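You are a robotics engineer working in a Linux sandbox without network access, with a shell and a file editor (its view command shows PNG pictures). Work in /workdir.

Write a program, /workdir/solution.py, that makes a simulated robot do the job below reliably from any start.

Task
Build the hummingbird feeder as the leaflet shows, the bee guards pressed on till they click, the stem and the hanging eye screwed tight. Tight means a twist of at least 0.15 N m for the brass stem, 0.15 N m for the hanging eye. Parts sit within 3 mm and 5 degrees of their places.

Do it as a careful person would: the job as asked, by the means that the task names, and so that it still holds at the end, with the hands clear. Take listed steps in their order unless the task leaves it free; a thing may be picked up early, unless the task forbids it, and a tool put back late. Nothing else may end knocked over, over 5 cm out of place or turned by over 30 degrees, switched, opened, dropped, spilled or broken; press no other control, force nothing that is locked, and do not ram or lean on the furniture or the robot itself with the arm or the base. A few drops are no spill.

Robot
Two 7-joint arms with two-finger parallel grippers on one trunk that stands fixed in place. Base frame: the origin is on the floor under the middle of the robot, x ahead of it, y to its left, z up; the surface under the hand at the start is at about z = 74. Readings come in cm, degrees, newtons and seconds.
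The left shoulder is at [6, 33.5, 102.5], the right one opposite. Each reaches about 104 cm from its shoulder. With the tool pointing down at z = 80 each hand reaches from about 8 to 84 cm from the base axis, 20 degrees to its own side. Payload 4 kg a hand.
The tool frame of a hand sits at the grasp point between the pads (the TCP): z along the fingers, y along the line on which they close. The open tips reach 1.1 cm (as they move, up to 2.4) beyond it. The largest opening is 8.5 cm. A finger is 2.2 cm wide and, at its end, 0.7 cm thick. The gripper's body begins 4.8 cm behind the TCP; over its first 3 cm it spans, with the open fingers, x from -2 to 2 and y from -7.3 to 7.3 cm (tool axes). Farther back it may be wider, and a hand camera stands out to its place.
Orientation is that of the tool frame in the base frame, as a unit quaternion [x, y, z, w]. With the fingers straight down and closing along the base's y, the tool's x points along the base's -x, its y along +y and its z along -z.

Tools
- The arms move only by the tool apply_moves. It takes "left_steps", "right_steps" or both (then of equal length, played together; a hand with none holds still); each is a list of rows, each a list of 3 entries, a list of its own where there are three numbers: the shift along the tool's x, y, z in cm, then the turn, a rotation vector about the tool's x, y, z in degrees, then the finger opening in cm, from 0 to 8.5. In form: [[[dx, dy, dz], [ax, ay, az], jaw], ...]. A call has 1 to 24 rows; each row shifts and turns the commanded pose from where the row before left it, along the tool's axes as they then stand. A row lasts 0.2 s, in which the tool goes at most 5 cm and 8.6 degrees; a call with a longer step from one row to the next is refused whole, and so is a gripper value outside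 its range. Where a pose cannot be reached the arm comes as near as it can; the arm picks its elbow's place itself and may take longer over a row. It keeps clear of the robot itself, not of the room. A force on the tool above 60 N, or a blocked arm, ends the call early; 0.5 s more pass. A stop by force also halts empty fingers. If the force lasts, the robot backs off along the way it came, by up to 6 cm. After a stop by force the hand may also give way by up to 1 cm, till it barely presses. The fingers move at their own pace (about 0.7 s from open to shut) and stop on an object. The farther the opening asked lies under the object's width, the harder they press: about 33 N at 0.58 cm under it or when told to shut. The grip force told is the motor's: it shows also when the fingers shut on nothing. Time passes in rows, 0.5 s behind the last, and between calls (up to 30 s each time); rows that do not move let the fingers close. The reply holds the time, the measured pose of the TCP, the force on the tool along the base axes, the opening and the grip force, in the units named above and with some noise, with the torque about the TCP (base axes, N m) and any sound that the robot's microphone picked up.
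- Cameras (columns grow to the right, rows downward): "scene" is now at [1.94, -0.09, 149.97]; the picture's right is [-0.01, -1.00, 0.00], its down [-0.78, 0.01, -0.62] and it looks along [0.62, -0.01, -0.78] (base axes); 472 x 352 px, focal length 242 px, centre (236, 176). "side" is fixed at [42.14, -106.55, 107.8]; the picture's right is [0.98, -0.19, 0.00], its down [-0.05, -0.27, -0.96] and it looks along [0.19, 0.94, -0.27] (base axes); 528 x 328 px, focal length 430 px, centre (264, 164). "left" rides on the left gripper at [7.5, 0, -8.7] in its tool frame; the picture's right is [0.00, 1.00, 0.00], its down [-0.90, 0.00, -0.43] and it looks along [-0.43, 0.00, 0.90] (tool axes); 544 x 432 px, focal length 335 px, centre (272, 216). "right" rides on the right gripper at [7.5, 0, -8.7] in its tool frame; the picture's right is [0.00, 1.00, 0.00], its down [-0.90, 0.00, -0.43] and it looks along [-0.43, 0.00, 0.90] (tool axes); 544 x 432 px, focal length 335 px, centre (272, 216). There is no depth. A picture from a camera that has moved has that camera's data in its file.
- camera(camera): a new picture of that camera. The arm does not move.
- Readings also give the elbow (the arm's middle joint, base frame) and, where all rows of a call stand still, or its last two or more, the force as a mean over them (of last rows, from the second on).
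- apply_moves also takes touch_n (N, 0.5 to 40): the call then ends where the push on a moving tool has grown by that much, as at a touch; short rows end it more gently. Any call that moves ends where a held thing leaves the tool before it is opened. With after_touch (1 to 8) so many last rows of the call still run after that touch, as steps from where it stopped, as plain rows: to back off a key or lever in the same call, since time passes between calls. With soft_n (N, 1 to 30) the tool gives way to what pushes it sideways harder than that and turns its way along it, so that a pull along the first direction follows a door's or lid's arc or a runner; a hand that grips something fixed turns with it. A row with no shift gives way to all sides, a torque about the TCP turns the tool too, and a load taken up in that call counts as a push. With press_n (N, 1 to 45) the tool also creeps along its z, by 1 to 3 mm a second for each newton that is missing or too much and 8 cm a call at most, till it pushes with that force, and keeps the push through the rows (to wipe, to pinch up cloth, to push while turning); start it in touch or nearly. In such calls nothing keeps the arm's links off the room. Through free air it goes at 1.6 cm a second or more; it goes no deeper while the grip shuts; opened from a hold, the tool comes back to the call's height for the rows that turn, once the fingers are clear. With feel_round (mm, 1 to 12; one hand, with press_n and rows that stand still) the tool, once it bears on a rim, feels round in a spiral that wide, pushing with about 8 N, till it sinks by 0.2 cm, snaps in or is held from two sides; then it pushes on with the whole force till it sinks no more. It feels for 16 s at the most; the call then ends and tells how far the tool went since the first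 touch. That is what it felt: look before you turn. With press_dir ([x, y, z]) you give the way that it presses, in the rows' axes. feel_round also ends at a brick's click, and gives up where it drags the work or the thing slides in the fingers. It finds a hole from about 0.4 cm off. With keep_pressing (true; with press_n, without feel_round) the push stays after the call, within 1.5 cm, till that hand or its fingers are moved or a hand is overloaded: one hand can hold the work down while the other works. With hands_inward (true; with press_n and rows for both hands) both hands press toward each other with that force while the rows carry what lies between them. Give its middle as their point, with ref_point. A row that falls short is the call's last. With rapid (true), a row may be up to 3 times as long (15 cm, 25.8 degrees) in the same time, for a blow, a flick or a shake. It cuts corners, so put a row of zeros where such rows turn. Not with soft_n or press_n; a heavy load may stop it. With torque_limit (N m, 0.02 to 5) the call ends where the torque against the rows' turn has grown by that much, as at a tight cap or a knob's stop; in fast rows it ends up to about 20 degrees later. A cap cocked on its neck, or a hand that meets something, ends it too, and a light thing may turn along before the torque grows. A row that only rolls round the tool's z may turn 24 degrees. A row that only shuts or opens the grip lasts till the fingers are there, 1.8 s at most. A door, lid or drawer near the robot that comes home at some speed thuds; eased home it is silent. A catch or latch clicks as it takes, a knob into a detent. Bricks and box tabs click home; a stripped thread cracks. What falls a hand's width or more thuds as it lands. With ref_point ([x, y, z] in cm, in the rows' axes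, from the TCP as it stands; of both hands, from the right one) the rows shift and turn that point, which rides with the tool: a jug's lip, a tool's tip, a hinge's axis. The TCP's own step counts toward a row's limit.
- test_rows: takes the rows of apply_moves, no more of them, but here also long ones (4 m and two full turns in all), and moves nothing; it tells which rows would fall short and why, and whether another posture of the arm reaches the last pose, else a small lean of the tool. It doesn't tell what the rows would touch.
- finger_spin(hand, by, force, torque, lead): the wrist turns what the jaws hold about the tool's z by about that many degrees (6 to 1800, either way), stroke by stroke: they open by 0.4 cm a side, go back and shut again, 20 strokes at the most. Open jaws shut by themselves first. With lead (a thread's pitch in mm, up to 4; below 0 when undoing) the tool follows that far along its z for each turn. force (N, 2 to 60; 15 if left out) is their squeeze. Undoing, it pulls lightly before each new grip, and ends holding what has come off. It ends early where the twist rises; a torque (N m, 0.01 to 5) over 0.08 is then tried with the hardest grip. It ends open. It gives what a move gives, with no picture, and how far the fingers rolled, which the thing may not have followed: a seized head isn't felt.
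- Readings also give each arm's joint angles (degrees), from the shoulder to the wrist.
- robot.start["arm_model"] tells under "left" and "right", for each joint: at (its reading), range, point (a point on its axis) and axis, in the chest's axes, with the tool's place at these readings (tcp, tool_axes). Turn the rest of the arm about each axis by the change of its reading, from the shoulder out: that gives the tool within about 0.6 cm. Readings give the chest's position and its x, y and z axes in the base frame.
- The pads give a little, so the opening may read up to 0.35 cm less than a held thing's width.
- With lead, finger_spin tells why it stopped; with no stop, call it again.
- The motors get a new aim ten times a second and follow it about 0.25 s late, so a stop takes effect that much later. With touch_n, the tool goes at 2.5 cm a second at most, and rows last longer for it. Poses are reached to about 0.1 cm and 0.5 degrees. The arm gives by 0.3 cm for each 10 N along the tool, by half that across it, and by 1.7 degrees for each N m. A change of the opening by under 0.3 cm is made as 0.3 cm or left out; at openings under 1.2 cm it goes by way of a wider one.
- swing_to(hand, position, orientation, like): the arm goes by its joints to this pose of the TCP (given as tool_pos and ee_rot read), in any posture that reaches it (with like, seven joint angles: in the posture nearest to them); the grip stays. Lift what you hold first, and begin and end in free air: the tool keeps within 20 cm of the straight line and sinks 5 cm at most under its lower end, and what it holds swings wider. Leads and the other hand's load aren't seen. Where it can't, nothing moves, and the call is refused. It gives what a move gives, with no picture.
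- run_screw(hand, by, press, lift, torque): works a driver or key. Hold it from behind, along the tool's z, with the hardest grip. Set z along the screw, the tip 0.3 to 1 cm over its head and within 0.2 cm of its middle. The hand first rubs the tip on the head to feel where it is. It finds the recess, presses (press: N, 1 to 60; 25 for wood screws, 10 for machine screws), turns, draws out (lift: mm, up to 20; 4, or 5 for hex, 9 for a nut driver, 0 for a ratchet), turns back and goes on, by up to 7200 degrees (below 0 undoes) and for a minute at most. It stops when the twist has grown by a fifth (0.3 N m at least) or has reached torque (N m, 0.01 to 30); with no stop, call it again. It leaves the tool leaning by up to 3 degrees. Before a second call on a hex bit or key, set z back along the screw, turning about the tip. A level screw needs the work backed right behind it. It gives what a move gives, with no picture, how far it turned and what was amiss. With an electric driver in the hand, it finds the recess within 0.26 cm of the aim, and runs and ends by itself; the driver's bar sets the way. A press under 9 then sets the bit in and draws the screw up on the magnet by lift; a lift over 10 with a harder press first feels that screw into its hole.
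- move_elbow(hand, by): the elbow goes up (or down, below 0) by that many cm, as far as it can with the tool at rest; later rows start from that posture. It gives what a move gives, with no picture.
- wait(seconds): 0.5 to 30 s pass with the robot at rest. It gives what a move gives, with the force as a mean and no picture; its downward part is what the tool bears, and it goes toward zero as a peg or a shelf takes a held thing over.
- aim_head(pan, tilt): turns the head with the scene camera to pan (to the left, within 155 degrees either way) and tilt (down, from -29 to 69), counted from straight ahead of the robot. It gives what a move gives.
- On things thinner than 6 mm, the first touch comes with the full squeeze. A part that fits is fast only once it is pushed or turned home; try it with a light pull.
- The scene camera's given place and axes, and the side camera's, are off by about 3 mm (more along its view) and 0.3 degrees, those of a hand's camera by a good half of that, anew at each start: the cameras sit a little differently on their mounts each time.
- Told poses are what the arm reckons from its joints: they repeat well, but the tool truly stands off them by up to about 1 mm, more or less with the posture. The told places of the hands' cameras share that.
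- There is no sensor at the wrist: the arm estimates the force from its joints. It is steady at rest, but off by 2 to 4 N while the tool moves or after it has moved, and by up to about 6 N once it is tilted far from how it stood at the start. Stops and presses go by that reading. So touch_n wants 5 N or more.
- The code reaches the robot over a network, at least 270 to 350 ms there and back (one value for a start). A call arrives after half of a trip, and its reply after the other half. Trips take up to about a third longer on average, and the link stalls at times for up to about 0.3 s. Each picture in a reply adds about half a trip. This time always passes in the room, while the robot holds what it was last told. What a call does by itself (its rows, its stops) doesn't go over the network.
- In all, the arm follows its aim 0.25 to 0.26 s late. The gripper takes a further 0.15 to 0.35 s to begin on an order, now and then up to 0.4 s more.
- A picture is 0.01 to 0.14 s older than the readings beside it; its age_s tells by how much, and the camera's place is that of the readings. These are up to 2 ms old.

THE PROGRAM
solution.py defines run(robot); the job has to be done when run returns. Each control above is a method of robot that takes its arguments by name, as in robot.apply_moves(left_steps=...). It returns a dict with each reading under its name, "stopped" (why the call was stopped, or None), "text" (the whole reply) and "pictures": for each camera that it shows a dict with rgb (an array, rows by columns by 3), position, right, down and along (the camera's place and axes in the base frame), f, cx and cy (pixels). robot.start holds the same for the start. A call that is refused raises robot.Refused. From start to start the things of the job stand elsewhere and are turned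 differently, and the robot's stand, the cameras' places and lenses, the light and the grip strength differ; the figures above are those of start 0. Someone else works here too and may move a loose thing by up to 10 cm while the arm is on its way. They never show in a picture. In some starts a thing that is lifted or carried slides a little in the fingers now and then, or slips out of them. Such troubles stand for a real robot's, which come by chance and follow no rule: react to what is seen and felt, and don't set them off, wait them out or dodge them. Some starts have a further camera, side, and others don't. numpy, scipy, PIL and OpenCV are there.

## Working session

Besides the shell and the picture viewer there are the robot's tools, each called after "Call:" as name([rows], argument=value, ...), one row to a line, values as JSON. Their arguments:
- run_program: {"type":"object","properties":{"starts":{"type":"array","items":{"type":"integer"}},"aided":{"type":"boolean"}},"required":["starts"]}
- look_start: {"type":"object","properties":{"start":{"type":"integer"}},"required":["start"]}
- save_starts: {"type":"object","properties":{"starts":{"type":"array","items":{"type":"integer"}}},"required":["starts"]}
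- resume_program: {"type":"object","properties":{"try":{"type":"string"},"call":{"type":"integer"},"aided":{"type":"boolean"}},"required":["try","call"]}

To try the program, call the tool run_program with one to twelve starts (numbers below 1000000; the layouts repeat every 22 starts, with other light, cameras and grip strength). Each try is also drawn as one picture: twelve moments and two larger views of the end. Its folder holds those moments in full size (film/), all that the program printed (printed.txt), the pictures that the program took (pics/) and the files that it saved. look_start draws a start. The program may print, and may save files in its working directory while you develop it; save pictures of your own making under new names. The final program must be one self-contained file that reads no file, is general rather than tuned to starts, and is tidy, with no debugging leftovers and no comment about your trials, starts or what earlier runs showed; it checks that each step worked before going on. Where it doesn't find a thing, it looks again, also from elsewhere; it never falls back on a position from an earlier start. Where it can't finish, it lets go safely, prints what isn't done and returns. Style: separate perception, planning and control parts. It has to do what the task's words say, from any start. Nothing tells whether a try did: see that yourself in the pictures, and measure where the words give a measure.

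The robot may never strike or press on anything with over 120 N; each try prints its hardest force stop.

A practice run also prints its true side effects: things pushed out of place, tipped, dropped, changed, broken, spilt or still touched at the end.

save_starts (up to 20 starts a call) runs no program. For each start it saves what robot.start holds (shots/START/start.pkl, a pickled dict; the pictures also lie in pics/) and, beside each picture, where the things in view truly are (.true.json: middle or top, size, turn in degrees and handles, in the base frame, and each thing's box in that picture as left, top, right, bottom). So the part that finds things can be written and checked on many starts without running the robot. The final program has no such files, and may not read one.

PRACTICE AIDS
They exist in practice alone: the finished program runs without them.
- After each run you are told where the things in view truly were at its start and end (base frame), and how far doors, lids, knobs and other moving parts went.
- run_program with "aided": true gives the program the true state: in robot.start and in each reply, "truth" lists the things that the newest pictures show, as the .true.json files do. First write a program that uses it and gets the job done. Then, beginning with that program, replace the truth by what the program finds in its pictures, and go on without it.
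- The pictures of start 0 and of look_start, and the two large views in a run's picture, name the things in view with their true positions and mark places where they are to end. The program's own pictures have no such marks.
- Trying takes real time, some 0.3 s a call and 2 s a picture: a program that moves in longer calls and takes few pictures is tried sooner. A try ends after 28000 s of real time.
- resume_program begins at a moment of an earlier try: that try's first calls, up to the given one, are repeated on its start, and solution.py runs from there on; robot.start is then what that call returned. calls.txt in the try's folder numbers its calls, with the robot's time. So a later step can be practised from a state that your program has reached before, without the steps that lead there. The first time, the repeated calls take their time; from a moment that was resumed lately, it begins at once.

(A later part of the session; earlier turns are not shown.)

```bash
cd /workdir; sed -n 1,420p src/b_perception.py
```

```text
# ======================================================================================
# Perception
# ======================================================================================

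COLOUR = {"dish": "pale", "ring": "red", "cover": "red", "moat": "red",
          "flower": "white", "guard": "gold", "stem": "gold", "eye": "gold"}
COUNT = {kind: 5 if kind in ("flower", "guard") else 1 for kind in COLOUR}
SPAN = {"dish": (11, 24), "ring": (13, 28), "cover": (11, 22), "moat": (4, 8),
        "flower": (2.2, 5), "guard": (1.1, 3.2), "stem": (2.4, 16), "eye": (2.4, 10)}
HOLES = {"flower": (1.2, 0.45, 0.9), "cover": (BOSS_TOP, 0.35, 0.8), "moat": (2.8, 0.35, 0.65)}
PORT_DOT = (0.15, 0.33)
SIDEWAYS_TILT = {"stem": 95.4, "eye": 103, "guard": 90, "moat": 90, "flower": 90}


def grow(mask, pixels):
    kernel = cv2.getStructuringElement(cv2.MORPH_ELLIPSE, (2 * pixels + 1,) * 2)
    return cv2.dilate(mask.astype(np.uint8), kernel) > 0


def sample(image, pixels, order=1):
    return ndimage.map_coordinates(image, [pixels[..., 1], pixels[..., 0]], order=order, mode="nearest")


def edge_distance(mask):
    """Pixels from the mask's edge, negative inside."""
    inside = mask.astype(np.uint8)
    return (cv2.distanceTransform(1 - inside, cv2.DIST_L2, 3).clip(0, 200)
            - cv2.distanceTransform(inside, cv2.DIST_L2, 3).clip(0, 200) + inside - 0.5)


def chroma(rgb):
    """Logarithms of red and of blue over green."""
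    log = np.log(rgb + 10)
    return log[..., 0] - log[..., 1], log[..., 2] - log[..., 1]


def table_colour(picture):
    rgb = picture["rgb"].astype(np.float32)
    red, blue = chroma(rgb)
    return np.median(rgb[(red + blue < -0.15) & (abs(red - blue) < 0.25) & (rgb[..., 1] > 50)], axis=0)


class View:
    """A picture from a hand's camera, sorted by colour, with the camera's corrected place."""

    def __init__(self, picture, tool, width, table, mount_error=(0, 0, 0)):
        self.tool = tool
        self.axes = np.array([picture["right"], picture["down"], picture["along"]], float)
        self.eye = np.array(picture["position"], float) + tool[:3, :3] @ mount_error
        self.focal = picture["f"]
        self.centre = np.array([picture["cx"], picture["cy"]]) - 0.5
        self.rgb = cv2.GaussianBlur(picture["rgb"].astype(np.float32), (0, 0), 0.6)
        self.size = self.rgb.shape[:2]
        red, blue = chroma(self.rgb)
        table_red, table_blue = chroma(table)
        light = self.rgb.max(axis=2) / table.max()
        gold = (blue < table_blue - 0.18) & (red < -1.2 * blue)
        ruddy = (red > 0.3) & ~gold
        green = (red + blue < 0.55 * (table_red + table_blue)) & ~gold & (light > 0.2)
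        white = ~(gold | ruddy | green) & (light > 0.3)
        self.masks = {"gold": gold, "red": ruddy, "white": white, "pale": white | gold,
                      "table": green, "dark": light < 0.55}
        self.hidden = grow(self.draw([box(*b) for b in finger_boxes(width)], tool), 2)

    def without(self, covered):
        """This view with further pixels counted as hidden."""
        view = copy.copy(self)
        view.hidden = self.hidden if covered is None else self.hidden | covered
        return view

    def behind(self, part):
        """This view with what a part covers counted as hidden."""
        return self.without(grow(self.draw(part.shape, part.pose), 4))

    def crop(self, low, high):
        """The part of this view between two corners, and its window in the whole."""
        low, high = np.maximum(low, 0).astype(int), np.maximum(high, 0).astype(int)
        window = np.s_[low[1]:high[1], low[0]:high[0]]
        view = copy.copy(self)
        view.centre, view.rgb, view.hidden = self.centre - low, self.rgb[window], self.hidden[window]
        view.masks = {name: mask[window] for name, mask in self.masks.items()}
        view.size = view.hidden.shape
        return view, window

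    def project(self, points):
        local = (np.asarray(points) - self.eye) @ self.axes.T
        return self.centre + self.focal * local[..., :2] / np.maximum(local[..., 2:], 0.5)

    def scale(self, point):
        """Pixels to the centimetre at a point."""
        return self.focal / np.linalg.norm(point - self.eye)

    def on_level(self, pixels, height):
        offsets = (np.asarray(pixels, float) - self.centre) / self.focal
        rays = offsets @ self.axes[:2] + self.axes[2]
        return self.eye + rays * (height - self.eye[2]) / np.minimum(rays[..., 2:], -0.02)

    def clear(self, pixels):
        """Which of these pixels lie in the picture and are not covered."""
        inside = ((pixels > 1) & (pixels < np.array(self.size[::-1]) - 2)).all(axis=-1)
        return inside & ~sample(self.hidden, pixels, 0)

    def hulls(self, shape, pose):
        """For each piece of a shape, the corners on its outline: in the part's frame and as pixels."""
        points = np.vstack(shape)
        pixels = self.project(carry(pose, points)).astype(np.float32)
        ends = np.cumsum([0] + [len(piece) for piece in shape])
        for first, last in zip(ends, ends[1:]):
            order = first + cv2.convexHull(pixels[first:last], returnPoints=False)[:, 0]
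            yield points[order], pixels[order]

    def draw(self, shape, pose):
        image = np.zeros(self.size, np.uint8)
        for _, pixels in self.hulls(shape, pose):
            cv2.fillConvexPoly(image, np.round(pixels * 16).astype(np.int32), 1, shift=4)
        return image > 0

    def outline(self, shape, pose):
        """Points of a shape, in its own frame, that make up its silhouette here."""
        starts, ends, lengths = [], [], []
        for corners, pixels in self.hulls(shape, pose):
            starts.append(corners)
            ends.append(np.roll(corners, -1, axis=0))
            lengths.append(np.linalg.norm(np.roll(pixels, -1, axis=0) - pixels, axis=1))
        starts, ends = np.vstack(starts), np.vstack(ends)
        walked = np.r_[0, np.cumsum(np.minimum(np.concatenate(lengths), 300))]
        edge, share = np.divmod(np.interp(np.arange(0.01, walked[-1], 1.5), walked, np.arange(len(walked))), 1)
        edge = edge.astype(int)
        points = starts[edge] + share[:, None] * (ends[edge] - starts[edge])
        inner = ~grow(~self.draw(shape, pose), 1)
        return points[~sample(inner, self.project(carry(pose, points)), 0)]

    def share_seen(self, shape, pose):
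        return self.clear(self.project(carry(pose, np.vstack(shape)))).mean()

    def overlap(self, shape, pose, mask):
        drawn = self.draw(shape, pose) & ~self.hidden
        return (drawn & mask).sum() / max(1, (drawn | mask & ~self.hidden).sum())

    def fit(self, shape, pose, mask, shifts=(X, Y), turns=(), reach=4.0, pivot=(0, 0, 0)):
        """Moves a shape along and about the given axes till its silhouette lies on the mask's edge.

        Returns the pose and how well the silhouette has found edges, from 0 to 1.
        """
        distance = edge_distance(mask)
        shifts = np.reshape(shifts, (-1, 3))

        def moved(amounts):
            result = pose
            for axis, amount in zip(turns, amounts[len(shifts):]):
                result = turn(axis, 15 * amount, carry(pose, pivot)) @ result
            return shift(amounts[:len(shifts)] @ shifts) @ result

        def misses(amounts):
            return sample(distance, self.project(carry(moved(amounts), points))).astype(float)

        still = np.zeros(len(shifts) + len(turns))
        for scale in (reach, max(1.5, reach / 3), 0.8):
            points = self.outline(shape, pose)
            points = points[self.clear(self.project(carry(pose, points)))]
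            if len(points) < 8:
                return pose, 0.0

            def slopes(amounts):
                steps = 0.02 * np.eye(len(amounts))
                return np.array([misses(amounts + step) - misses(amounts - step) for step in steps]).T / 0.04

            best = least_squares(misses, still, slopes, loss="cauchy", f_scale=scale, max_nfev=15, ftol=1e-3)
            pose = moved(best.x)
        return pose, 1 - np.mean(np.minimum(abs(best.fun) / max(3, 0.25 * self.scale(place_of(pose))), 1))

    def level_patch(self, image, point, reach, pitch):
        """A level square about a point: its grid, the image's values there, and which of them count."""
        steps = np.arange(-round(reach / pitch), round(reach / pitch) + 1) * pitch
        grid = point + steps[:, None, None] * X + steps[None, :, None] * Y
        pixels = self.project(grid).astype(np.float32)
        values = cv2.remap(image.astype(np.float32), pixels, None, cv2.INTER_LINEAR, borderMode=cv2.BORDER_REPLICATE)
        return grid, values, self.clear(pixels)

    def spot_contrast(self, point, radius, rim, reach):
        """How much darker than its rim a level disc is, for every place about a point."""
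        pitch = 0.04
        grid, colours, clear = self.level_patch(self.rgb, point, reach + rim, pitch)
        near = np.arange(-round(rim / pitch), round(rim / pitch) + 1) * pitch
        distance, bearing = np.hypot(near[:, None], near), np.arctan2(near[:, None], near)

        def mean(kernel):
            return cv2.filter2D(np.log(colours + 15), -1, kernel / kernel.sum())

        band = (distance > radius + pitch) & (distance <= rim)
        sides = np.array([mean(band & (np.cos(bearing - angle) > 0.7)) for angle in np.arange(6) * np.pi / 3])
        contrast = ((sides.min(axis=0) + sides.mean(axis=0)) / 2 - mean(distance <= radius)).max(axis=2)
        return grid, np.where(clear & (gap(grid, point) <= reach), contrast, -1)

    def dark_spot(self, point, radius, rim, reach):
        """The middle of the darkest level disc near a point, and its contrast."""
        grid, contrast = self.spot_contrast(point, radius, rim, reach)
        peak = contrast.max()
        best = grid[np.unravel_index(contrast.argmax(), contrast.shape)]
        weights = np.maximum(contrast - peak + 0.3 * abs(peak) + 1e-6, 0) * (gap(grid, best) < radius)
        return (grid * weights[..., None]).sum(axis=(0, 1)) / weights.sum(), peak

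    def share(self, colour, points):
        """The share of these points that shows a colour; None where most of them are hidden."""
        pixels = self.project(points)
        clear = self.clear(pixels)
        return sample(self.masks[colour], pixels[clear], 0).mean() if clear.mean() > 0.5 else None


def mount_error(view, width):
    """How far the camera sits off its told place, judged by the open fingertips (tool axes)."""
    side, end = width / 2, finger_end(width)
    profile = [(1.07, end - 3.75)] + [(0.52 + 0.55 * x, end - 0.55 + 0.55 * z)
                                      for x, z, _ in map(heading, (0, 30, 60, 90))]
    pads = [np.vstack([box([-x, x], [sign * side, sign * (side + 0.7)], [z]) for x, z in profile])
            for sign in (1, -1)]
    column, row = view.project(carry(view.tool, [1.1, side + 0.75, end]))
    rows, columns = np.indices(view.size)
    tips = copy.copy(view)
    tips.hidden = (rows > row + 100) | (rows > row + 12) & (abs(columns - view.centre[0]) > column - view.centre[0])
    dark = view.masks["dark"] & ~view.masks["red"] & ~view.masks["gold"]
    pose, quality = tips.fit(pads, view.tool, dark, (X, Y, Z), reach=8)
    return -place_of(inverse(view.tool) @ pose), quality


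@dataclass(eq=False)
class Part:
    kind: str
    pose: np.ndarray
    quality: float = 1.0
    detail: float = 0.0

    @property
    def shape(self):
        return SHAPES[self.kind]

    @property
    def points(self):
        return carry(self.pose, CLOUD[self.kind])

    @property
    def middle(self):
        return carry(self.pose, HEIGHT[self.kind] / 2 * Z)

    @property
    def standing(self):
        return tilt_of(self.pose) < 25


def resting(kind, place, tilt=0, direction=0, level=TABLE):
    """The pose of a part that rests with its middle over a place and its axis tipped toward a direction."""
    pose = turn(Z, direction) @ turn(Y, tilt) @ shift(-HEIGHT[kind] / 2 * Z)
    return shift([place[0], place[1], level - carry(pose, np.vstack(SHAPES[kind]))[:, 2].min()]) @ pose


def attitudes(kind):
    """The (tilt, direction) pairs to try for a loose part."""
    spins = {"eye": (0, 45, 90, 135), "flower": (0, 24, 48)}.get(kind, (0,))
    tipped = range(0, 360, 20) if kind in SIDEWAYS_TILT else ()
    return [(0, spin) for spin in spins] + [(SIDEWAYS_TILT[kind], direction) for direction in tipped]


def find_ring(view, guess, reach=14):
    """The perch ring within some reach of a guessed pose, at that height and turned as its spokes are."""
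    pitch = 0.15
    grid, red, clear = view.level_patch(view.masks["red"], carry(guess, PERCH_HEIGHT * Z), reach + 12, pitch)
    near = np.arange(-76, 77) * pitch
    off = np.hypot(near[:, None], near) - PERCH_RADIUS
    kernel = (abs(off) < 0.3) - 0.6 * (abs(abs(off) - 0.8) < 0.3)
    votes = cv2.filter2D(red * clear, -1, kernel.astype(np.float32)) * (gap(grid, place_of(guess)) < reach)
    pose = upright(grid[np.unravel_index(votes.argmax(), votes.shape)], guess[2, 3], azimuth(guess[:3, 0]))
    pose, quality = view.fit(PERCH, pose, view.masks["red"], reach=2)
    spins = np.arange(-36, 36, 1.0)
    spokes = [[radius * heading(spin + 72 * k) + 1.2 * Z for k in range(5) for radius in (8.9, 9.15, 9.4)]
              for spin in spins]
    pixels = view.project(carry(pose, spokes))
    clear = view.clear(pixels)
    score = (clear * (sample(view.masks["red"], pixels, 0) - 0.4)).sum(axis=1)
    spin = spins[np.argmax(ndimage.gaussian_filter1d(score, 1.5, mode="wrap"))] if score.max() > 1 else 0
    return Part("ring", pose @ turn(Z, spin), quality * (view.share_seen(PERCH, pose) > 0.2))


def settle(view, kind, pose, mask, reach=4.0):
    """Fits a resting part to a blob."""
    shape = SHAPES[kind]
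    if kind == "ring":
        pose, reach = find_ring(view, pose, 6).pose, 2
    round_one = kind in ("dish", "cover", "stem", "guard", "moat") and tilt_of(pose) < 25
    pose, quality = view.fit(shape, pose, mask, turns=() if round_one else (Z,), reach=reach,
                             pivot=HEIGHT[kind] / 2 * Z)
    explained = grow(view.draw(shape, pose), 1 + int(view.scale(place_of(pose)) / 12))
    return Part(kind, pose, quality * explained[mask].mean())


def hole_of(view, part, reach=0.6):
    """Where the hole in a standing part's top is seen, and its contrast."""
    height, radius, rim = HOLES[part.kind]
    return view.dark_spot(carry(part.pose, height * Z), radius, rim, reach)


def sharpen(view, part):
    """Corrects the place of a pale part by its clearest feature, and marks it down where that is missing."""
    if part.kind == "flower" and part.standing:
        hole, contrast = hole_of(view, part, 0.9)
        if contrast > 0.15:
            return Part(part.kind, shift(hole - carry(part.pose, HEIGHT["flower"] * Z)) @ part.pose, part.quality + 0.15)
    if part.kind == "dish" and view.share_seen(ROD, part.pose) == 1:
        pose, quality = view.fit(ROD, part.pose, view.masks["gold"])
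        if quality > 0.55 and gap(place_of(pose), place_of(part.pose)) < 1.5:
            return Part(part.kind, pose, max(part.quality, 0.7))
    return Part(part.kind, part.pose, part.quality * (0.6 if part.kind == "dish" else 1))


def identify(view, blob, kinds):
    """The part, of one of these kinds, that best explains a blob."""
    pixels = np.argwhere(blob)[:, ::-1]
    spots = view.on_level(cv2.convexHull(pixels)[:, 0], TABLE + 1)
    span = 2 * cv2.minEnclosingCircle(spots[:, :2].astype(np.float32))[1]
    middle = (pixels.min(axis=0) + pixels.max(axis=0)) / 2
    guesses = []
    for kind in (kind for kind in kinds if SPAN[kind][0] < span < SPAN[kind][1]):
        poses = []
        for tilt, direction in attitudes(kind):
            height = Part(kind, resting(kind, (0, 0), tilt, direction)).middle[2]
            place = view.on_level(middle, height) if span < 11 else (spots.min(axis=0) + spots.max(axis=0)) / 2
            poses.append(resting(kind, place, tilt, direction))
        poses.sort(key=lambda pose: -view.overlap(SHAPES[kind], pose, blob))
        tries = [pose for pose in poses if tilt_of(pose) < 25][:1] + [pose for pose in poses if tilt_of(pose) > 25][:2]
        guesses += [sharpen(view, settle(view, kind, pose, blob, max(4, np.ptp(pixels) / 20))) for pose in tries]
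    lead = 0.04 if view.scale(spots[0]) > 13 else 0.2
    return max(guesses, key=lambda part: part.quality + lead * (part.standing != (part.kind in ("stem", "eye"))),
               default=None)


def find_parts(view, covered=None):
    """The loose parts that lie on the table in this view."""
    view = view.without(covered)
    found = []
    for colour in ("red", "pale", "white", "gold"):
        mask = (view.masks[colour] & ~view.hidden).astype(np.uint8)
        if colour in ("pale", "white"):
            mask = cv2.morphologyEx(mask, cv2.MORPH_OPEN, np.ones((3, 3), np.uint8))
        count, labels, stats, middles = cv2.connectedComponentsWithStats(grow(mask, 1).astype(np.uint8))
        labels *= mask
        steep = gap(view.on_level(middles, TABLE), view.eye) < 1.7 * (view.eye[2] - TABLE)
        for label in (label for label in range(1, count) if stats[label, 4] > 70 and steep[label]):
            corner, extent = stats[label, :2], stats[label, 2:4]
            near, window = view.crop(corner - 12 - extent // 3, corner + extent + 12 + extent // 3)
            blob = labels[window] == label
            if colour in ("pale", "white"):
                blob = ndimage.binary_fill_holes(blob)
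            rim = grow(blob, 4) & ~grow(blob, 2) & ~near.hidden
            if near.masks["table"][rim].sum() <= 0.6 * rim.sum():
                continue
            part = identify(near, blob, [kind for kind in COLOUR if COLOUR[kind] == colour])
            if part and part.quality > 0.5:
                seen = view.share_seen(part.shape, part.pose)
                if seen > (0.55 if part.kind in BIG else 0.9):
                    part.quality *= seen
                    found.append(part)
    return found


def measure_held(view, part, turns=()):
    """The pose of a part between the fingers, free to have shifted on the level; None if it isn't made out."""
    if part.kind in HOLES and part.standing:
        hole, contrast = hole_of(view, part, 0.9)
        if contrast > 0.12:
            return shift(hole - carry(part.pose, HOLES[part.kind][0] * Z)) @ part.pose
        return None
    shape = ROD if part.kind == "dish" else part.shape
    mask = view.masks["gold" if part.kind == "dish" else COLOUR[part.kind]]
    guess = find_ring(view, part.pose, 2).pose if part.kind == "ring" else part.pose
    pose, quality = view.fit(shape, guess, mask, turns=turns, reach=6, pivot=HEIGHT[part.kind] / 2 * Z)
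    return pose if quality > 0.4 else None


class Feeder:
    """What has been built so far: where it stands and how it is turned (port 0 lies on its x)."""

    def __init__(self, place):
        self.pose = upright(place, TABLE)
        self.fitted = {"dish": np.eye(4)}
        self.ports = [0] * 5

    @property
    def place(self):
        return place_of(self.pose)

    def seat(self, kind, port=None):
        offset = 0 * X if port is None else PORT_RADIUS * heading(72 * port)
        return self.pose @ shift(offset + SEAT[kind] * Z)

    def part(self, kind):
        return Part(kind, self.pose @ self.fitted[kind])

    def add(self, kind, pose=None, port=None):
        """Enters a part on its seat, turned as in the given pose."""
        if port is None:
            spin = 0 if pose is None else azimuth(pose[:3, 0]) - azimuth(self.pose[:3, 0])
            self.fitted[kind] = shift(SEAT[kind] * Z) @ turn(Z, spin * (kind != "cover"))
        else:
            self.ports[port] += 1

    def drop(self, kind, port):
        if port is None:
            del self.fitted[kind]
        else:
            self.ports[port] -= 1

    def count(self, kind):
        return sum(part.kind == kind for part in self.parts())

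    def free_ports(self, kind):
        if kind not in ON_PORT:
            return [None]
        return [port for port, count in enumerate(self.ports) if count == ON_PORT.index(kind)]
```

```bash
cd /workdir; sed -n 420,600p src/b_perception.py
```

```text
    def marks(self, port):
        """The points that have to be seen to find a port or the axis."""
        if port is None:
            return carry(self.pose, np.vstack(self.brass()))
        return carry(self.seat("cover", port), circle(0.6, PORT_TOP))

    def parts(self):
        return [self.part(kind) for kind in self.fitted] + [
            Part(kind, self.seat(kind, port)) for port, count in enumerate(self.ports) for kind in ON_PORT[:count]]

    def silhouette(self, view):
        shapes = [carry(part.pose, piece) for part in self.parts() if part.kind != "ring" for piece in part.shape]
        if "ring" in self.fitted:
            shapes.append(carry(self.pose, drum(PERCH_RADIUS + 0.3, 2.5, 3.1)))
        return grow(view.draw(shapes, np.eye(4)), 4)

    def correct(self, pose):
        """Takes a better pose of the dish and the cover, with the ring left where it was seen."""
        if "ring" in self.fitted:
            self.fitted["ring"] = inverse(pose) @ self.part("ring").pose
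        self.pose = pose

    def follow(self, view):
        """Finds the feeder again: by the perch ring once that is on, and then by the brass on its axis."""
        if "ring" in self.fitted:
            ring = find_ring(view, self.part("ring").pose)
            if ring.quality < 0.45:
                return self.centre_on_brass(view, 1.0)
            self.pose = ring.pose @ inverse(self.fitted["ring"])
            self.centre_on_brass(view, 0.35)
            return True
        if self.centre_on_brass(view, 1.0):
            return True
        for dish in (part for part in find_parts(view) if part.kind == "dish"):
            self.pose = upright(place_of(dish.pose), TABLE)
            return self.centre_on_brass(view, 1.5)
        return False

    def brass(self):
        """The shape of the thread that stands out on top, in the feeder's frame."""
        top = max(self.fitted, key=lambda kind: self.fitted[kind][2, 3])
        if top == "stem":
            return [carry(self.fitted[top], piece) for piece in SHAPES[top][2:]]
        if top == "moat":
            return [drum(0.25, SEAT["eye"], ENTRY["eye"])]
        return [drum(0.25, SEAT["stem"], ENTRY["stem"])] if top == "cover" else ROD

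    def centre_on_brass(self, view, limit):
        if "eye" in self.fitted or view.share_seen(self.brass(), self.pose) < 0.95:
            return False
        pose, quality = view.fit(self.brass(), self.pose, view.masks["gold"], reach=6)
        if quality < 0.55 or gap(place_of(pose), self.place) > limit:
            return False
        self.correct(pose)
        return True

    def find_ports(self, view):
        """Turns the feeder's frame to the ports, by their dots or their guards; tells whether they were seen."""
        spins = azimuth(self.pose[:3, 0]) + np.arange(-36, 36, 0.5)
        spots = self.place + [[PORT_RADIUS * heading(spin + 72 * port) for port in range(5)] for spin in spins]
        grid, contrast = view.spot_contrast(self.place + (SEAT["cover"] + PORT_TOP) * Z, *PORT_DOT, PORT_RADIUS + 0.4)
        cells = (spots - grid[0, 0]) / (grid[1, 1] - grid[0, 0] + Z)
        dots = sample(ndimage.gaussian_filter(ndimage.maximum_filter(contrast.clip(0), 7), 2), cells[..., 1::-1])
        pixels = view.project(spots[:, :, None] + circle(0.7, SEAT["guard"] + 0.8))
        guards = (sample(view.masks["gold"], pixels, 0) & view.clear(pixels)).mean(axis=2) / 3
        score = np.sort(np.where(np.equal(self.ports, 2), guards, dots), axis=1)[:, 2:].mean(axis=1)
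        score = ndimage.gaussian_filter1d(score, 3, mode="wrap")
        if score.max() > 0.1:
            self.correct(upright(self.place, TABLE, spins[score.argmax()]))
        return score.max() > 0.1

    def find_eye(self, view):
        """Sees which way the eye's ring faces."""
        guesses = [self.seat("eye") @ turn(Z, spin) for spin in range(0, 180, 30)]
        fits = [view.fit(SHAPES["eye"][1:], pose, view.masks["gold"], (Z,), (Z,)) for pose in guesses]
        self.add("eye", max(fits, key=lambda fit: fit[1])[0])

    def port_place(self, view, port):
        """Where a port's dot is seen, or else where it should be."""
        top = self.seat("cover", port)[:3, 3] + PORT_TOP * Z
        dot, contrast = view.dark_spot(top, *PORT_DOT, 0.4)
        return dot if contrast > 0.12 else top

    def port_shows(self, view, port):
        """How many parts a port is seen to bear; None where it is hidden."""
        tall = [carry(part.pose, piece) for part in self.parts() if part.kind in ("stem", "moat", "eye")
                for piece in part.shape]
        view = view.without(grow(view.draw(tall, np.eye(4)), 2) if tall else None)
        gold = view.share("gold", carry(self.seat("guard", port), circle(0.6, 1.3)))
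        white = view.share("white", carry(self.seat("flower", port), circle(1.2, 1.2)))
        if gold is None or white is None:
            return None
        return 2 if gold > 0.7 else int(white > 0.6)

    def shows(self, view, kind, port):
        """Whether a part is seen on its seat."""
        if kind == "ring":
            ring = find_ring(view, self.part("ring").pose, 3)
            if not self.centre_on_brass(view, 1.5) or ring.quality < 0.6 or gap(ring.middle, self.place) > 0.3:
                return False
            self.fitted["ring"] = inverse(self.pose) @ ring.pose
            return True
        if not self.follow(view):
            return False
        if port is not None:
            return self.port_shows(view, port) == self.ports[port]
        if kind == "cover":
            return self.find_ports(view)
        return (view.share(COLOUR[kind], carry(self.part(kind).pose, circle(1.8, 2.5))) or 0) > 0.8


class Scene:
    """What is known of the table top: the loose parts, the feeder, and the other things on it."""

    CELLS = np.stack(np.meshgrid(np.arange(15.0, 116), np.arange(-85.0, 86), [TABLE], indexing="ij"), -1)[:, :, 0]

    def __init__(self):
        self.loose = []
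        self.feeder = None
        self.viewed = np.zeros(self.CELLS.shape[:2], bool)
        self.bare = self.viewed.copy()
        self.room = np.zeros(self.CELLS.shape[:2])
        self.foreign = np.zeros((0, 3))

    def known(self, kind):
        return [part for part in self.loose if part.kind == kind]

    def missing(self, kind):
        """Whether a part of this kind is neither fitted nor known to lie somewhere."""
        return len(self.known(kind)) + (self.feeder.count(kind) if self.feeder else 0) < COUNT[kind]

    def remove(self, part):
        self.loose = [old for old in self.loose if old.kind != part.kind or gap(old.middle, part.middle) > 1.5]

    def note(self, view):
        """Brings the loose parts up to date with a view, and gives those seen in it."""
        if self.feeder:
            view = view.without(self.feeder.silhouette(view))
        self.loose = [part for part in self.loose if (view.share("table", part.points) or 0) < 0.9]
        seen = find_parts(view)
        for part in seen:
            part.detail = part.quality * view.scale(part.middle)
            same = [old for old in self.loose if gap(old.middle, part.middle) < (6 if old.kind == part.kind in BIG else 1.5)]
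            if not any(old.detail > part.detail and gap(old.middle, part.middle) < 1 for old in same):
                self.loose = [old for old in self.loose if old not in same] + [part]
        return seen

    def chart(self, view):
        pixels = view.project(self.CELLS)
        clear = view.clear(pixels)
        self.viewed |= clear
        self.bare |= clear & sample(view.masks["table"], pixels, 0)

    def finish_chart(self):
        """Works out the free table top; what stands on it and is no part counts as tall."""
        top = self.bare.copy()
        for part in self.loose:
            top |= gap(self.CELLS, part.middle) < RADIUS[part.kind] + 2
        labels, _ = ndimage.label(ndimage.binary_opening(top))
        top = ndimage.binary_fill_holes(labels == np.bincount(labels[labels > 0]).argmax())
        hull = cv2.convexHull(cv2.findNonZero(top.astype(np.uint8)))
        within = cv2.fillConvexPoly(np.zeros(top.shape, np.uint8), hull, 1) > 0
        foreign = ndimage.binary_opening(within & self.viewed & ~top, np.ones((3, 3)))
        edge = self.CELLS[foreign & ~ndimage.binary_erosion(foreign)]
        self.foreign = (edge + np.arange(1, 34, 2)[:, None, None] * Z).reshape(-1, 3)
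        self.room = ndimage.distance_transform_edt(np.pad(top, 1))[1:-1, 1:-1]

    def obstacles(self, but=()):
        """Points of everything on the table, but for the given loose parts and kinds of fitted parts."""
        parts = [part for part in self.loose if part not in but]
        parts += [part for part in (self.feeder.parts() if self.feeder else []) if part.kind not in but]
        return np.vstack([self.foreign] + [part.points for part in parts])
```

```bash
cd /workdir; cat src/c_planning.py
```

```text
# ======================================================================================
# Planning
# ======================================================================================

SIDE = {"left": 1, "right": -1}
PARK_JOINTS = np.array([-47.6, 28.1, -45.7, 91.6, 21.1, 69.3, 87.7])
JOINT_MARGIN = 12
BEST_SITE = np.array([50.0, 0.0, TABLE])


@dataclass(frozen=True)
class Handle:
    """How a part is taken: where along its axis, the opening, its width there, and how low the tips go."""
    along: float
    opening: float
    width: float
    floor: float = 0.2


STANDING_HANDLE = {
    "dish": Handle(2.4, 3.4, 1.6, 1.6), "ring": Handle(PERCH_HEIGHT, 2.0, 0.72, 0.55),
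    "cover": Handle(1.7, 4.2, 2.5, 1.1), "stem": Handle(7.0, 2.6, 0.5, 6.15),
    "flower": Handle(0.7, 4.8, 3.0, 0.25), "guard": Handle(0.9, 3.2, 1.6, 0.4),
    "moat": Handle(1.8, 6.4, 4.8, 1.0), "eye": Handle(3.35, 3.0, 0.45, 1.95)}
LYING_HANDLE = {
    "stem": Handle(3.1, 2.8, 0.8), "eye": Handle(0.9, 3.7, 2.2), "guard": Handle(0.8, 3.0, 1.6, 0.15),
    "moat": Handle(1.4, 6.4, 4.8), "flower": Handle(0.6, 4.8, 3.0)}
TURNING_GRIP = {"stem": (12.8, 3.2), "eye": (18.4, 4.5)}
NUT_OPENING = 3.8


@dataclass
class Grasp:
    """A way to take a part, and what it is good for: to fit it, to raise it onto its foot, or to bring it nearer."""
    hand: str
    pose: np.ndarray
    handle: Handle
    purpose: str
    cost: float


def tool_pose(yaw, lean=0, roll=0):
    """Fingers down, the camera behind them as seen along yaw; a lean swings the tips that way."""
    return turn(Z, yaw) @ turn(Y, -lean) @ turn(X, roll) @ turn(Y, 180)


def split(poses):
    """Each tool pose's lean from straight down, as a rotation vector, and its yaw."""
    axis = np.cross(-Z, poses[:, :3, 2])
    size = np.linalg.norm(axis, axis=1, keepdims=True)
    lean = axis / np.maximum(size, 1e-9) * np.arctan2(size, -poses[:, 2, 2:3])
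    ahead = Rotation.from_rotvec(-lean).apply(-poses[:, :3, 0])
    return lean, np.degrees(np.arctan2(ahead[:, 1], ahead[:, 0]))


def blend(starts, goals, shares, long_way=False):
    """Poses on the way from starts to goals, indexed by share and then by pair."""
    (lean0, yaw0), (lean1, yaw1) = split(starts), split(goals)
    swing = wrap(yaw1 - yaw0)
    swing = swing - np.where(long_way, np.copysign(360, swing), 0)
    shares = np.asarray(shares)[:, None, None]
    leans = Rotation.from_rotvec((lean0 + shares * (lean1 - lean0)).reshape(-1, 3))
    yaws = Rotation.from_rotvec(np.radians(yaw0[:, None] + shares * swing[:, None]).reshape(-1, 1) * Z)
    poses = np.tile(np.eye(4), (len(shares), len(starts), 1, 1))
    poses[..., :3, :3] = ((leans * yaws).as_matrix() * [-1, 1, -1]).reshape(len(shares), -1, 3, 3)
    poses[..., :3, 3] = starts[:, :3, 3] + shares * (goals[:, :3, 3] - starts[:, :3, 3])
    return poses


def path(start, goal, stride, angle, eased=False):
    """Poses from a start (left out) to a goal, no farther apart than a stride and an angle."""
    rough = blend(start[None], goal[None], np.linspace(0, 1, 13))[:, 0]
    turned = 12 * max(np.linalg.norm(rotation_vector(inverse(a) @ b)) for a, b in zip(rough, rough[1:]))
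    need = max(np.linalg.norm(place_of(goal) - place_of(start)) / stride, turned / angle)
    count = max(1, int(np.ceil(need)))
    speeds = np.r_[0.25, 0.6, np.ones(count - 1), 0.6, 0.25] if eased and need > 1 else np.ones(count)
    return blend(start[None], goal[None], np.cumsum(speeds) / speeds.sum())[:, 0]


class Chain:
    """The joints of one arm; foretells the postures that it takes as its tool is led along."""

    def __init__(self, model, chest):
        self.rest, self.limits = np.array(model["at"]), np.array(model["range"])
        self.points = carry(chest, model["point"])
        self.axes = np.array([unit(chest[:3, :3] @ axis) for axis in model["axis"]])
        tool = shift(model["tcp"])
        tool[:3, :3] = Rotation.from_matrix(np.transpose(model["tool_axes"])).as_matrix()
        self.tool = chest @ tool
        self.shoulder = self.points[1]

    def forward(self, joints):
        """Tool poses and Jacobians (metres and radians) for a batch of postures."""
        frames = np.tile(np.eye(4), (len(joints), 1, 1))
        axes, points = [], []
        for axis, point, angles in zip(self.axes, self.points, np.radians(joints - self.rest).T):
            axes.append(frames[:, :3, :3] @ axis)
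            points.append(frames[:, :3, :3] @ point + frames[:, :3, 3])
            step = np.tile(np.eye(4), (len(joints), 1, 1))
            step[:, :3, :3] = Rotation.from_rotvec(angles[:, None] * axis).as_matrix()
            step[:, :3, 3] = point - step[:, :3, :3] @ point
            frames = frames @ step
        frames = frames @ self.tool
        levers = (frames[:, :3, 3] - np.array(points)) / 100
        return frames, np.concatenate([np.cross(axes, levers), axes], axis=2).transpose(1, 2, 0)

    def room(self, joints):
        """For a batch of postures, the least angle left to the end of a joint or to a straight wrist."""
        return np.c_[joints - self.limits[:, 0], self.limits[:, 1] - joints, abs(joints[:, 5])].min(axis=1)

    def follow(self, joints, route):
        """Leads postures along their routes; gives the last postures and the least room left to a joint's end."""
        margin, bend = np.full(len(joints), 90.0), np.sign(joints[:, 5])
        grace = np.maximum(5 - self.room(joints), 0)
        for goals in (*route, route[-1], route[-1]):
            poses, jacobians = self.forward(joints)
            twist = Rotation.from_matrix(goals[:, :3, :3] @ poses[:, :3, :3].transpose(0, 2, 1)).as_rotvec()
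            error = np.c_[(goals[:, :3, 3] - poses[:, :3, 3]) / 100, twist]
            square = jacobians @ jacobians.transpose(0, 2, 1) + 1e-5 * np.eye(6)
            step = (jacobians.transpose(0, 2, 1) @ np.linalg.solve(square, error[..., None]))[..., 0]
            joints = joints + np.degrees(step).clip(-45, 45)
            margin = np.minimum.reduce([margin, self.room(joints), bend * joints[:, 5]])
        return joints, np.where(np.linalg.norm(error, axis=1) < 0.004, margin + grace, -90)

    def reach(self, joints, starts, goals, either_way=True):
        """Like follow, from starts to goals; where the last joint runs out, the tool may yaw the other way round."""
        count = len(goals)
        joints, starts = np.broadcast_to(joints, (count, 7)), np.array(np.broadcast_to(starts, (count, 4, 4)))
        ends, margin = self.follow(joints, blend(starts, goals, np.arange(1, 13) / 12))
        again = np.flatnonzero((margin < 2) & (abs(ends[:, 6]) > 170) & either_way)
        if len(again):
            other, room = self.follow(joints[again], blend(starts[again], goals[again], np.arange(1, 21) / 20, True))
            better = room > margin[again]
            again = again[better]
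            ends[again], margin[again] = other[better], room[better]
        return ends, margin


def strain(arm, *stages):
    """The cost of leading an arm through stages of poses, one pose each for every candidate.

    The first stage is reached either way round, the later ones the short way.  The cost is infinite
    where a joint would come too near its end.
    """
    joints, starts, cost = arm.joints, arm.pose, 0
    for number, goals in enumerate(map(np.array, stages)):
        ends, margin = arm.chain.reach(joints, starts, goals, number == 0)
        room = arm.chain.room(ends)
        cost = cost + np.where((margin < 3) | (room < JOINT_MARGIN), np.inf,
                               abs(ends - joints).sum(axis=1) / 100 + np.maximum(28 - room, 0) / 10)
        joints, starts = ends, goals
    return cost


def clearance(pose, boxes, points):
    """The least distance from these boxes, given in the tool frame, to the points."""
    local = carry(inverse(pose), points[gap(points, place_of(pose)) < 32])
    boxes = np.array(boxes)
    local = local[np.all((local > boxes[..., 0].min(axis=0) - 3) & (local < boxes[..., 1].max(axis=0) + 3), axis=1)]
    outside = np.maximum(np.maximum(boxes[..., 0] - local[:, None], local[:, None] - boxes[..., 1]), 0)
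    return np.sqrt((outside ** 2).sum(axis=2).min(initial=9))


def lowest(pose, boxes):
    """How high above the table the lowest corner of these boxes is."""
    return pose[2, 3] + (np.array(boxes) * pose[2, :3, None]).min(axis=2).sum(axis=1).min() - TABLE


def gripper_points(arm):
    return carry(arm.pose, cloud([box(*b) for b in gripper_boxes(arm.width)], 1.5))


def cheapest(costs, extra):
    """The index with the least sum of its cost and a costly, non-negative extra; None if all are infinite."""
    best, least = None, np.inf
    for index in np.argsort(costs):
        if costs[index] >= least:
            break
        total = costs[index] + extra(index)
        if total < least:
            best, least = index, total
    return best, least


def crowding(distance, need=0.5):
    return np.inf if distance < need else 2 * max(0, need + 0.8 - distance)


def grip_pose(orientation, point, handle, centred=False):
    """The tool pose that has a point between the pads, with the fingertips as low as the handle allows."""
    toward_low_corner = 0 if centred else np.clip(-orientation[2, 0], -0.6, 0.6)
    pose = shift(point) @ orientation @ shift(-toward_low_corner * X)
    spare = min(lowest(pose, finger_boxes(width)[:2]) for width in (handle.width, handle.opening)) - handle.floor
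    depth = max(spare / pose[2, 2], finger_end(handle.width) - 1.6)
    return pose @ shift(-depth * Z) if depth < finger_end(handle.width) - 0.15 else None


def raising_grip(part):
    """The grip on a lying part, leaning toward its foot, with which it can be tipped upright."""
    handle = LYING_HANDLE[part.kind]
    orientation = tool_pose(azimuth(-part.pose[:3, 2]), 40 if part.kind == "stem" else 45)
    return grip_pose(orientation, carry(part.pose, handle.along * Z), handle, part.kind != "guard")


def ways_to_take(part):
    """All (pose, handle, purpose, cost) by which a part might be taken."""
    kind, ways = part.kind, []
    handle = (STANDING_HANDLE if part.standing else LYING_HANDLE)[kind]
    point = carry(part.pose, handle.along * Z)
    if kind == "ring":
        for angle in azimuth(part.pose[:3, 0]) + np.add.outer(np.arange(5) * 72, (24, 36, 48)).ravel():
            tube = point + (PERCH_RADIUS + 0.05) * heading(angle)
            ways += [(grip_pose(tool_pose(angle + side), tube, handle), "fit", 0) for side in (90, -90)]
    elif part.standing:
        yaws = azimuth(part.pose[:3, 1]) + np.array([0, 180]) if kind == "eye" else np.arange(0, 360, 15)
        for yaw, lean in itertools.product(yaws, (0, 8, -8, 15, -15, 24, -24, 32, -32, 40, -40)):
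            direct = abs(lean) <= (0 if kind in THREAD_TRAVEL else 24 if kind in BIG else 15)
            ways.append((grip_pose(tool_pose(yaw, lean), point, handle), "fit" if direct else "bring",
                         abs(lean) / 5 + 12 * (not direct)))
    else:
        foot = azimuth(-part.pose[:3, 2])
        ways.append((raising_grip(part), "raise", 0))
        for flip, skew, lean, roll in itertools.product((0, 180), (0, 15, -15, 30, -30),
                                                        (0, 15, -15, 28, -28, 40, -40), (0, 12, -12)):
            ways.append((grip_pose(tool_pose(foot + flip + skew, lean, roll), point, handle), "bring",
                         12 + abs(lean) / 10 + abs(skew) / 6 + abs(roll) / 3))
    return [(pose, handle, purpose, cost) for pose, purpose, cost in ways if pose is not None]


def lookout(part, pose):
    """Where the tool waits, turned as for the grasp, to have a last look at a part."""
    aside = (part.middle - place_of(pose)) * [0.7, 0.7, 0] * (part.kind == "ring")
    return shift(aside + (6 if part.kind in BIG else 1.5) * Z) @ pose @ shift(-6 * Z)


def centred(part, grasp, tool):
    """The pose of a part once the fingers, shutting at this tool pose, have drawn it to their middle."""
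    across = tool[:3, 1]
    return shift(across * (across @ (place_of(tool) - place_of(grasp.pose))) * [1, 1, 0]) @ part.pose


def survey_poses(side, close):
    """Poses from which one camera sees all of its half of the table."""
    height, rows, columns = ((24, ((40, 0), (57, 0), (74, 18)), (54, 36, 16, -2)) if close
                             else (32, ((48, 0), (65, 14)), (48, 28, 6)))
    return [shift([x, side * y, TABLE + height]) @ turn(Y, -lean) @ tool_pose(90 * side)
            for number, (x, lean) in enumerate(rows) for y in columns[::-1 if number % 2 else 1]]


def plan_look(arm, place, height, yaw=None):
    """A pose from which the camera sees a place from above, at the given yaw or an easy one."""
    poses, costs = [], []
    for angle, lean in itertools.product(range(0, 360, 30), (0, 15, -15, 30)):
        eye = np.array([*place[:2], TABLE + height + 8.7]) - np.tan(np.radians(15 + lean)) * (height + 8) * heading(angle)
        poses.append(shift(eye) @ tool_pose(angle, lean) @ shift([-7.5, 0, 8.7]))
        costs.append(abs(lean) / 5 + (0 if yaw is None else abs(wrap(angle - yaw)) / 20))
    costs = costs + strain(arm, poses)
    return poses[costs.argmin()] if np.isfinite(costs.min()) else None


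def plan_grasp(arms, part, scene):
    """The best way for any of these arms to take a part; None if there is none."""
    ways = ways_to_take(part)
    obstacles = scene.obstacles(but=[old for old in scene.loose if gap(old.middle, part.middle) < 1.5])
    options = []
    for arm in arms if ways else ():
        across = max(0, -SIDE[arm.hand] * part.middle[1])
        costs = strain(arm, [lookout(part, way[0]) for way in ways], [way[0] for way in ways])
        costs += [way[3] + across / 5 + (np.inf if across > 25 else 0) for way in ways]

        def cramped(index):
            pose, handle = ways[index][:2]
            boxes = gripper_boxes(handle.opening)
            if lowest(pose, boxes[4:]) < 0.8 or clearance(pose, boxes[8:], part.points) < 0.4:
                return np.inf
            stops = [shift(up * Z) @ pose for up in (0, 3, 6)] + [lookout(part, pose)]
            return crowding(min(clearance(stop, boxes, obstacles) for stop in stops), 0.35)

        index, cost = cheapest(costs, cramped)
        if index is not None:
            options.append(Grasp(arm.hand, *ways[index][:3], cost))
    return min(options, key=lambda grasp: grasp.cost, default=None)


def free_radius(scene, places):
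    """How far each place is from the nearest thing on the table; the inside of the ring doesn't count as free."""
    rings = [gap(places, ring.middle) - PERCH_RADIUS for ring in scene.known("ring")]
    return np.min([cKDTree(scene.obstacles()[:, :2]).query(places[:, :2])[0], *rings], axis=0)


def plan_site(scene, dish):
    """Where to build the feeder, and the loose parts that are in the way there."""
    near = (gap(scene.CELLS, BEST_SITE) < 10) & (scene.room > 15)
    places = np.vstack([scene.CELLS[near], at_height(dish.pose, TABLE)[None, :3, 3]])
    costs = (gap(places, BEST_SITE) / 4) ** 2 + 1.5 * (np.arange(len(places)) < len(places) - 1)
    others = [part for part in scene.loose if part is not dish]
    spare = np.array([cKDTree(part.points[:, :2]).query(places[:, :2])[0] - (8.8 if part.kind == "ring" else 12.3)
                      for part in others])
    for part, room in zip(others, spare):
        costs += np.where(room < 0, 7 if part.kind in BIG else 4, 0.3 * np.maximum(2 - room, 0))
    best = costs.argmin()
    return places[best], [part for part, room in zip(others, spare) if room[best] < 0]


def plan_put_down(arm, scene, keep_off, place=None):
    """The tool pose that rests the held part on the given place, or else on a free one."""
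    load, attitude = arm.load, arm.load.attitude
    obstacles = scene.obstacles()
    if place is None:
        cells = scene.CELLS[::2, ::2][scene.room[::2, ::2] > RADIUS[load.kind] + 6]
        spare = np.minimum(free_radius(scene, cells), gap(cells, keep_off) - 13) - RADIUS[load.kind]
        ranges = gap(cells, arm.chain.shoulder)
        worth = (gap(cells, place_of(arm.pose)) / 12 + gap(cells, keep_off) / 15 + np.maximum(abs(ranges - 52) - 8, 0) / 2
                 + np.maximum(7 - spare, 0) / 1.5 + np.maximum(8 - SIDE[arm.hand] * cells[:, 1], 0) / 5)
        order = [index for index in np.argsort(worth) if spare[index] > 2][:100:5]
        places = list(zip(cells[order], worth[order]))
    else:
        places = [(place, 0)]
    level = shift(-carry(attitude, HEIGHT[load.kind] / 2 * Z)) @ attitude
    level = shift((TABLE - carry(level, np.vstack(SHAPES[load.kind]))[:, 2].min()) * Z) @ level
    boxes = gripper_boxes(load.release)
    poses, next_grips, costs = [], [], []
    for (spot, worth), spin in itertools.product(places, range(0, 360, 20)):
        rest = Part(load.kind, shift(spot * [1, 1, 0]) @ turn(Z, spin) @ level)
        pose = rest.pose @ inverse(load.pose)
        too_low = max(0, 0.1 - lowest(pose, finger_boxes(arm.width)[:2]), 0.6 - lowest(pose, boxes[4:]))
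        poses.append(shift(too_low * Z) @ pose)
        next_grips.append(pose if rest.standing else raising_grip(rest))
        costs.append(worth)
    if not poses:
        return None
    costs = costs + strain(arm, [shift(7 * Z) @ pose for pose in poses], poses) + strain(arm, next_grips) / 2
    index, _ = cheapest(costs, lambda i: crowding(clearance(poses[i], boxes, obstacles), 0.8) + crowding(
        min(clearance(next_grips[i] @ shift(-back * Z), boxes, obstacles) for back in (0, 6)), 1.2))
    return None if index is None else poses[index]


def plan_seating(arm, scene):
    """The tool pose that has the held part on its seat, and the port chosen (None on the feeder's axis)."""
    load, feeder = arm.load, scene.feeder
    options = [(feeder.seat(load.kind, port) @ turn(Z, spin) @ inverse(load.pose), port)
               for port in feeder.free_ports(load.kind) for spin in range(0, 360, 8)]
    stages = [[shift(8 * Z) @ pose for pose, _ in options], [pose for pose, _ in options]]
    if load.kind in THREAD_TRAVEL:
        stages += [[turn(Z, angle, feeder.place) @ pose for pose, _ in options] for angle in (-95, -190)]
    costs = strain(arm, *stages) + [gap(place_of(pose), place_of(arm.pose)) / 6 for pose, _ in options]
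    obstacles = scene.obstacles(but=["cover", "dish"] + ["stem", "moat"] * (load.kind in ("moat", "eye"))
                                + ["flower"] * (load.kind == "guard"))
    boxes = gripper_boxes(load.release)
    index, _ = cheapest(costs, lambda i: crowding(
        min(clearance(shift(up * Z) @ options[i][0], boxes, obstacles) for up in (0, 3, 6)), 0.3))
    return None if index is None else options[index]


def plan_hover(arm, scene, seated, marks):
    """A pose near the seat from which the camera sees the marked points past the held part."""
    load = arm.load
    entry = shift((ENTRY[load.kind] - SEAT[load.kind]) * Z) @ seated
    back, aside = unit(seated[:3, 0] * [-1, -1, 0]), seated[:3, 1]
    obstacles = scene.obstacles()
    poses, costs = [], []
    for up, backward, sideways in itertools.product((1.5, 2.5, 3.5, 4.5, 6, 8, 11), (0, 1.5, 3, 5),
                                                    (0, 3, -3, 6, -6, 12, -12, 15, -15)):
        pose = shift(up * Z + backward * back + sideways * aside) @ entry
        pixels = load.view.project(carry(load.view.tool @ inverse(pose), marks))
        in_view = all(load.view.clear(pixels + side).all() for side in ((8, 8), (8, -8), (-8, 8), (-8, -8)))
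        poses.append(pose)
        costs.append(up + 0.4 * backward + 0.4 * abs(sideways) + (0 if in_view else 50 - 2 * up))

    def in_the_way(index):
        way = path(at_height(entry, poses[index][2, 3]), poses[index], 1, 10)
        return crowding(min(clearance(step, arm.boxes, obstacles) for step in way), 1)

    index, _ = cheapest(costs + strain(arm, poses) / 4, in_the_way)
    return shift(6 * Z) @ entry if index is None else poses[index]


def plan_travel(arm, goal, obstacles):
    """The corners of a low, free way to a goal that goes up, across and down; None if there is none."""
    start, boxes = arm.pose, arm.boxes
    need = np.clip(clearance(goal, boxes, obstacles) - 0.1, 0.7, 1.5)

    def free(pose):
        return lowest(pose, boxes) > 1.2 and clearance(pose, boxes, obstacles) > need

    def clear_lifts(pose):
        least = next((up for up in range(25) if free(shift(up * Z) @ pose)), 25)
        return least + np.array([0, 3, 6, 10, 15])

    ways = np.array(list(itertools.product(clear_lifts(start), clear_lifts(goal), (0, 5, 11, 18), (0, 1))))
    firsts, seconds = (np.array([shift(up * Z) @ pose for up in ups]) for pose, ups in zip((start, goal), ways.T))
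    middles = blend(firsts, seconds, [0.5], ways[:, 3] > 0)[0]
    middles[:, 2, 3] += ways[:, 2]
    corners = np.array([np.broadcast_to(start, firsts.shape), firsts, middles, seconds,
                        np.broadcast_to(goal, firsts.shape)])
    route = [poses for here, there, count in zip(corners, corners[1:], (3, 10, 10, 3))
             for poses in blend(here, there, np.arange(1, count + 1) / count)]
    ends, margin = arm.chain.follow(np.tile(arm.joints, (len(ways), 1)), route)
    costs = ways @ [1, 0.7, 1.2, 15] + np.where(margin < 2, np.inf, np.maximum(12 - margin, 0))
    index, _ = cheapest(costs + 2 * np.maximum(15 - arm.chain.room(ends), 0), lambda i: 0 if all(
        free(pose) for leg in (1, 2) for pose in path(corners[leg, i], corners[leg + 1, i], 1.5, 8)) else np.inf)
    if index is None:
        return None
    return corners[[1, 2, 3, 4] if ways[index, 2:].any() else [1, 3, 4], index]


def plan_turning_grip(arm, feeder, kind):
    """An upright pose on the stem's collar or the eye's ring from which the hand can give half a turn."""
    yaws = azimuth(feeder.part("eye").pose[:3, 1]) + np.array([0, 180]) if kind == "eye" else range(0, 360, 15)
    poses = [upright(feeder.place, TABLE + TURNING_GRIP[kind][0]) @ tool_pose(yaw) for yaw in yaws]
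    costs = strain(arm, [shift(5 * Z) @ pose for pose in poses],
                   *([turn(Z, angle, feeder.place) @ pose for pose in poses] for angle in (0, -95, -190)))
    return poses[costs.argmin()] if np.isfinite(costs.min()) else None


def plan_hold(arm, feeder):
    """The pose in which the shut fingertips bear on the cover, between two ports on the arm's own side."""
    poses, costs = [], []
    for angle, lean in itertools.product(azimuth(feeder.pose[:3, 0]) + 36 + 72 * np.arange(5), (35, -35, 42, -42)):
        spot = feeder.place + 5.7 * heading(angle) + (SEAT["cover"] + PLATE_TOP) * Z
        corner = np.array([1.1 * np.sign(lean), 0, finger_end(0)])
        poses.append(shift(spot) @ tool_pose(angle + 180 * (lean > 0), lean) @ shift(-corner))
        costs.append(abs(wrap(angle - 90 * SIDE[arm.hand])) / 10 + abs(lean - 35) / 12)
    costs = costs + strain(arm, [pose @ shift(-12 * Z) for pose in poses], poses)
    return poses[costs.argmin()] if np.isfinite(costs.min()) else None


def plan_nut_grip(arm, holder, scene, swing):
    """A leaning pose on the stem's nut, with the stem passing beside the palm, that can swing clockwise."""
    obstacles = np.vstack([scene.obstacles(but=["stem", "cover", "dish"]), gripper_points(holder)])
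    nut = scene.feeder.place + (SEAT["stem"] + 0.85) * Z
    poses = [shift(nut) @ tool_pose(yaw, lean) @ shift([0.1 * -np.sign(lean), 0, -1.9])
             for yaw in range(0, 360, 10) for lean in (25, -25)]
    arcs = [[turn(Z, -swing * share, nut) @ pose for pose in poses] for share in (0, 0.5, 1)]
    costs = strain(arm, [shift(12 * Z) @ pose for pose in poses], *arcs)
    boxes = gripper_boxes(NUT_OPENING)
    index, _ = cheapest(costs, lambda i: crowding(min(
        clearance(shift(up * Z) @ arc[i], boxes, obstacles) for arc in arcs for up in (0, 5, 10)), 1.0))
    return None if index is None else poses[index]
```

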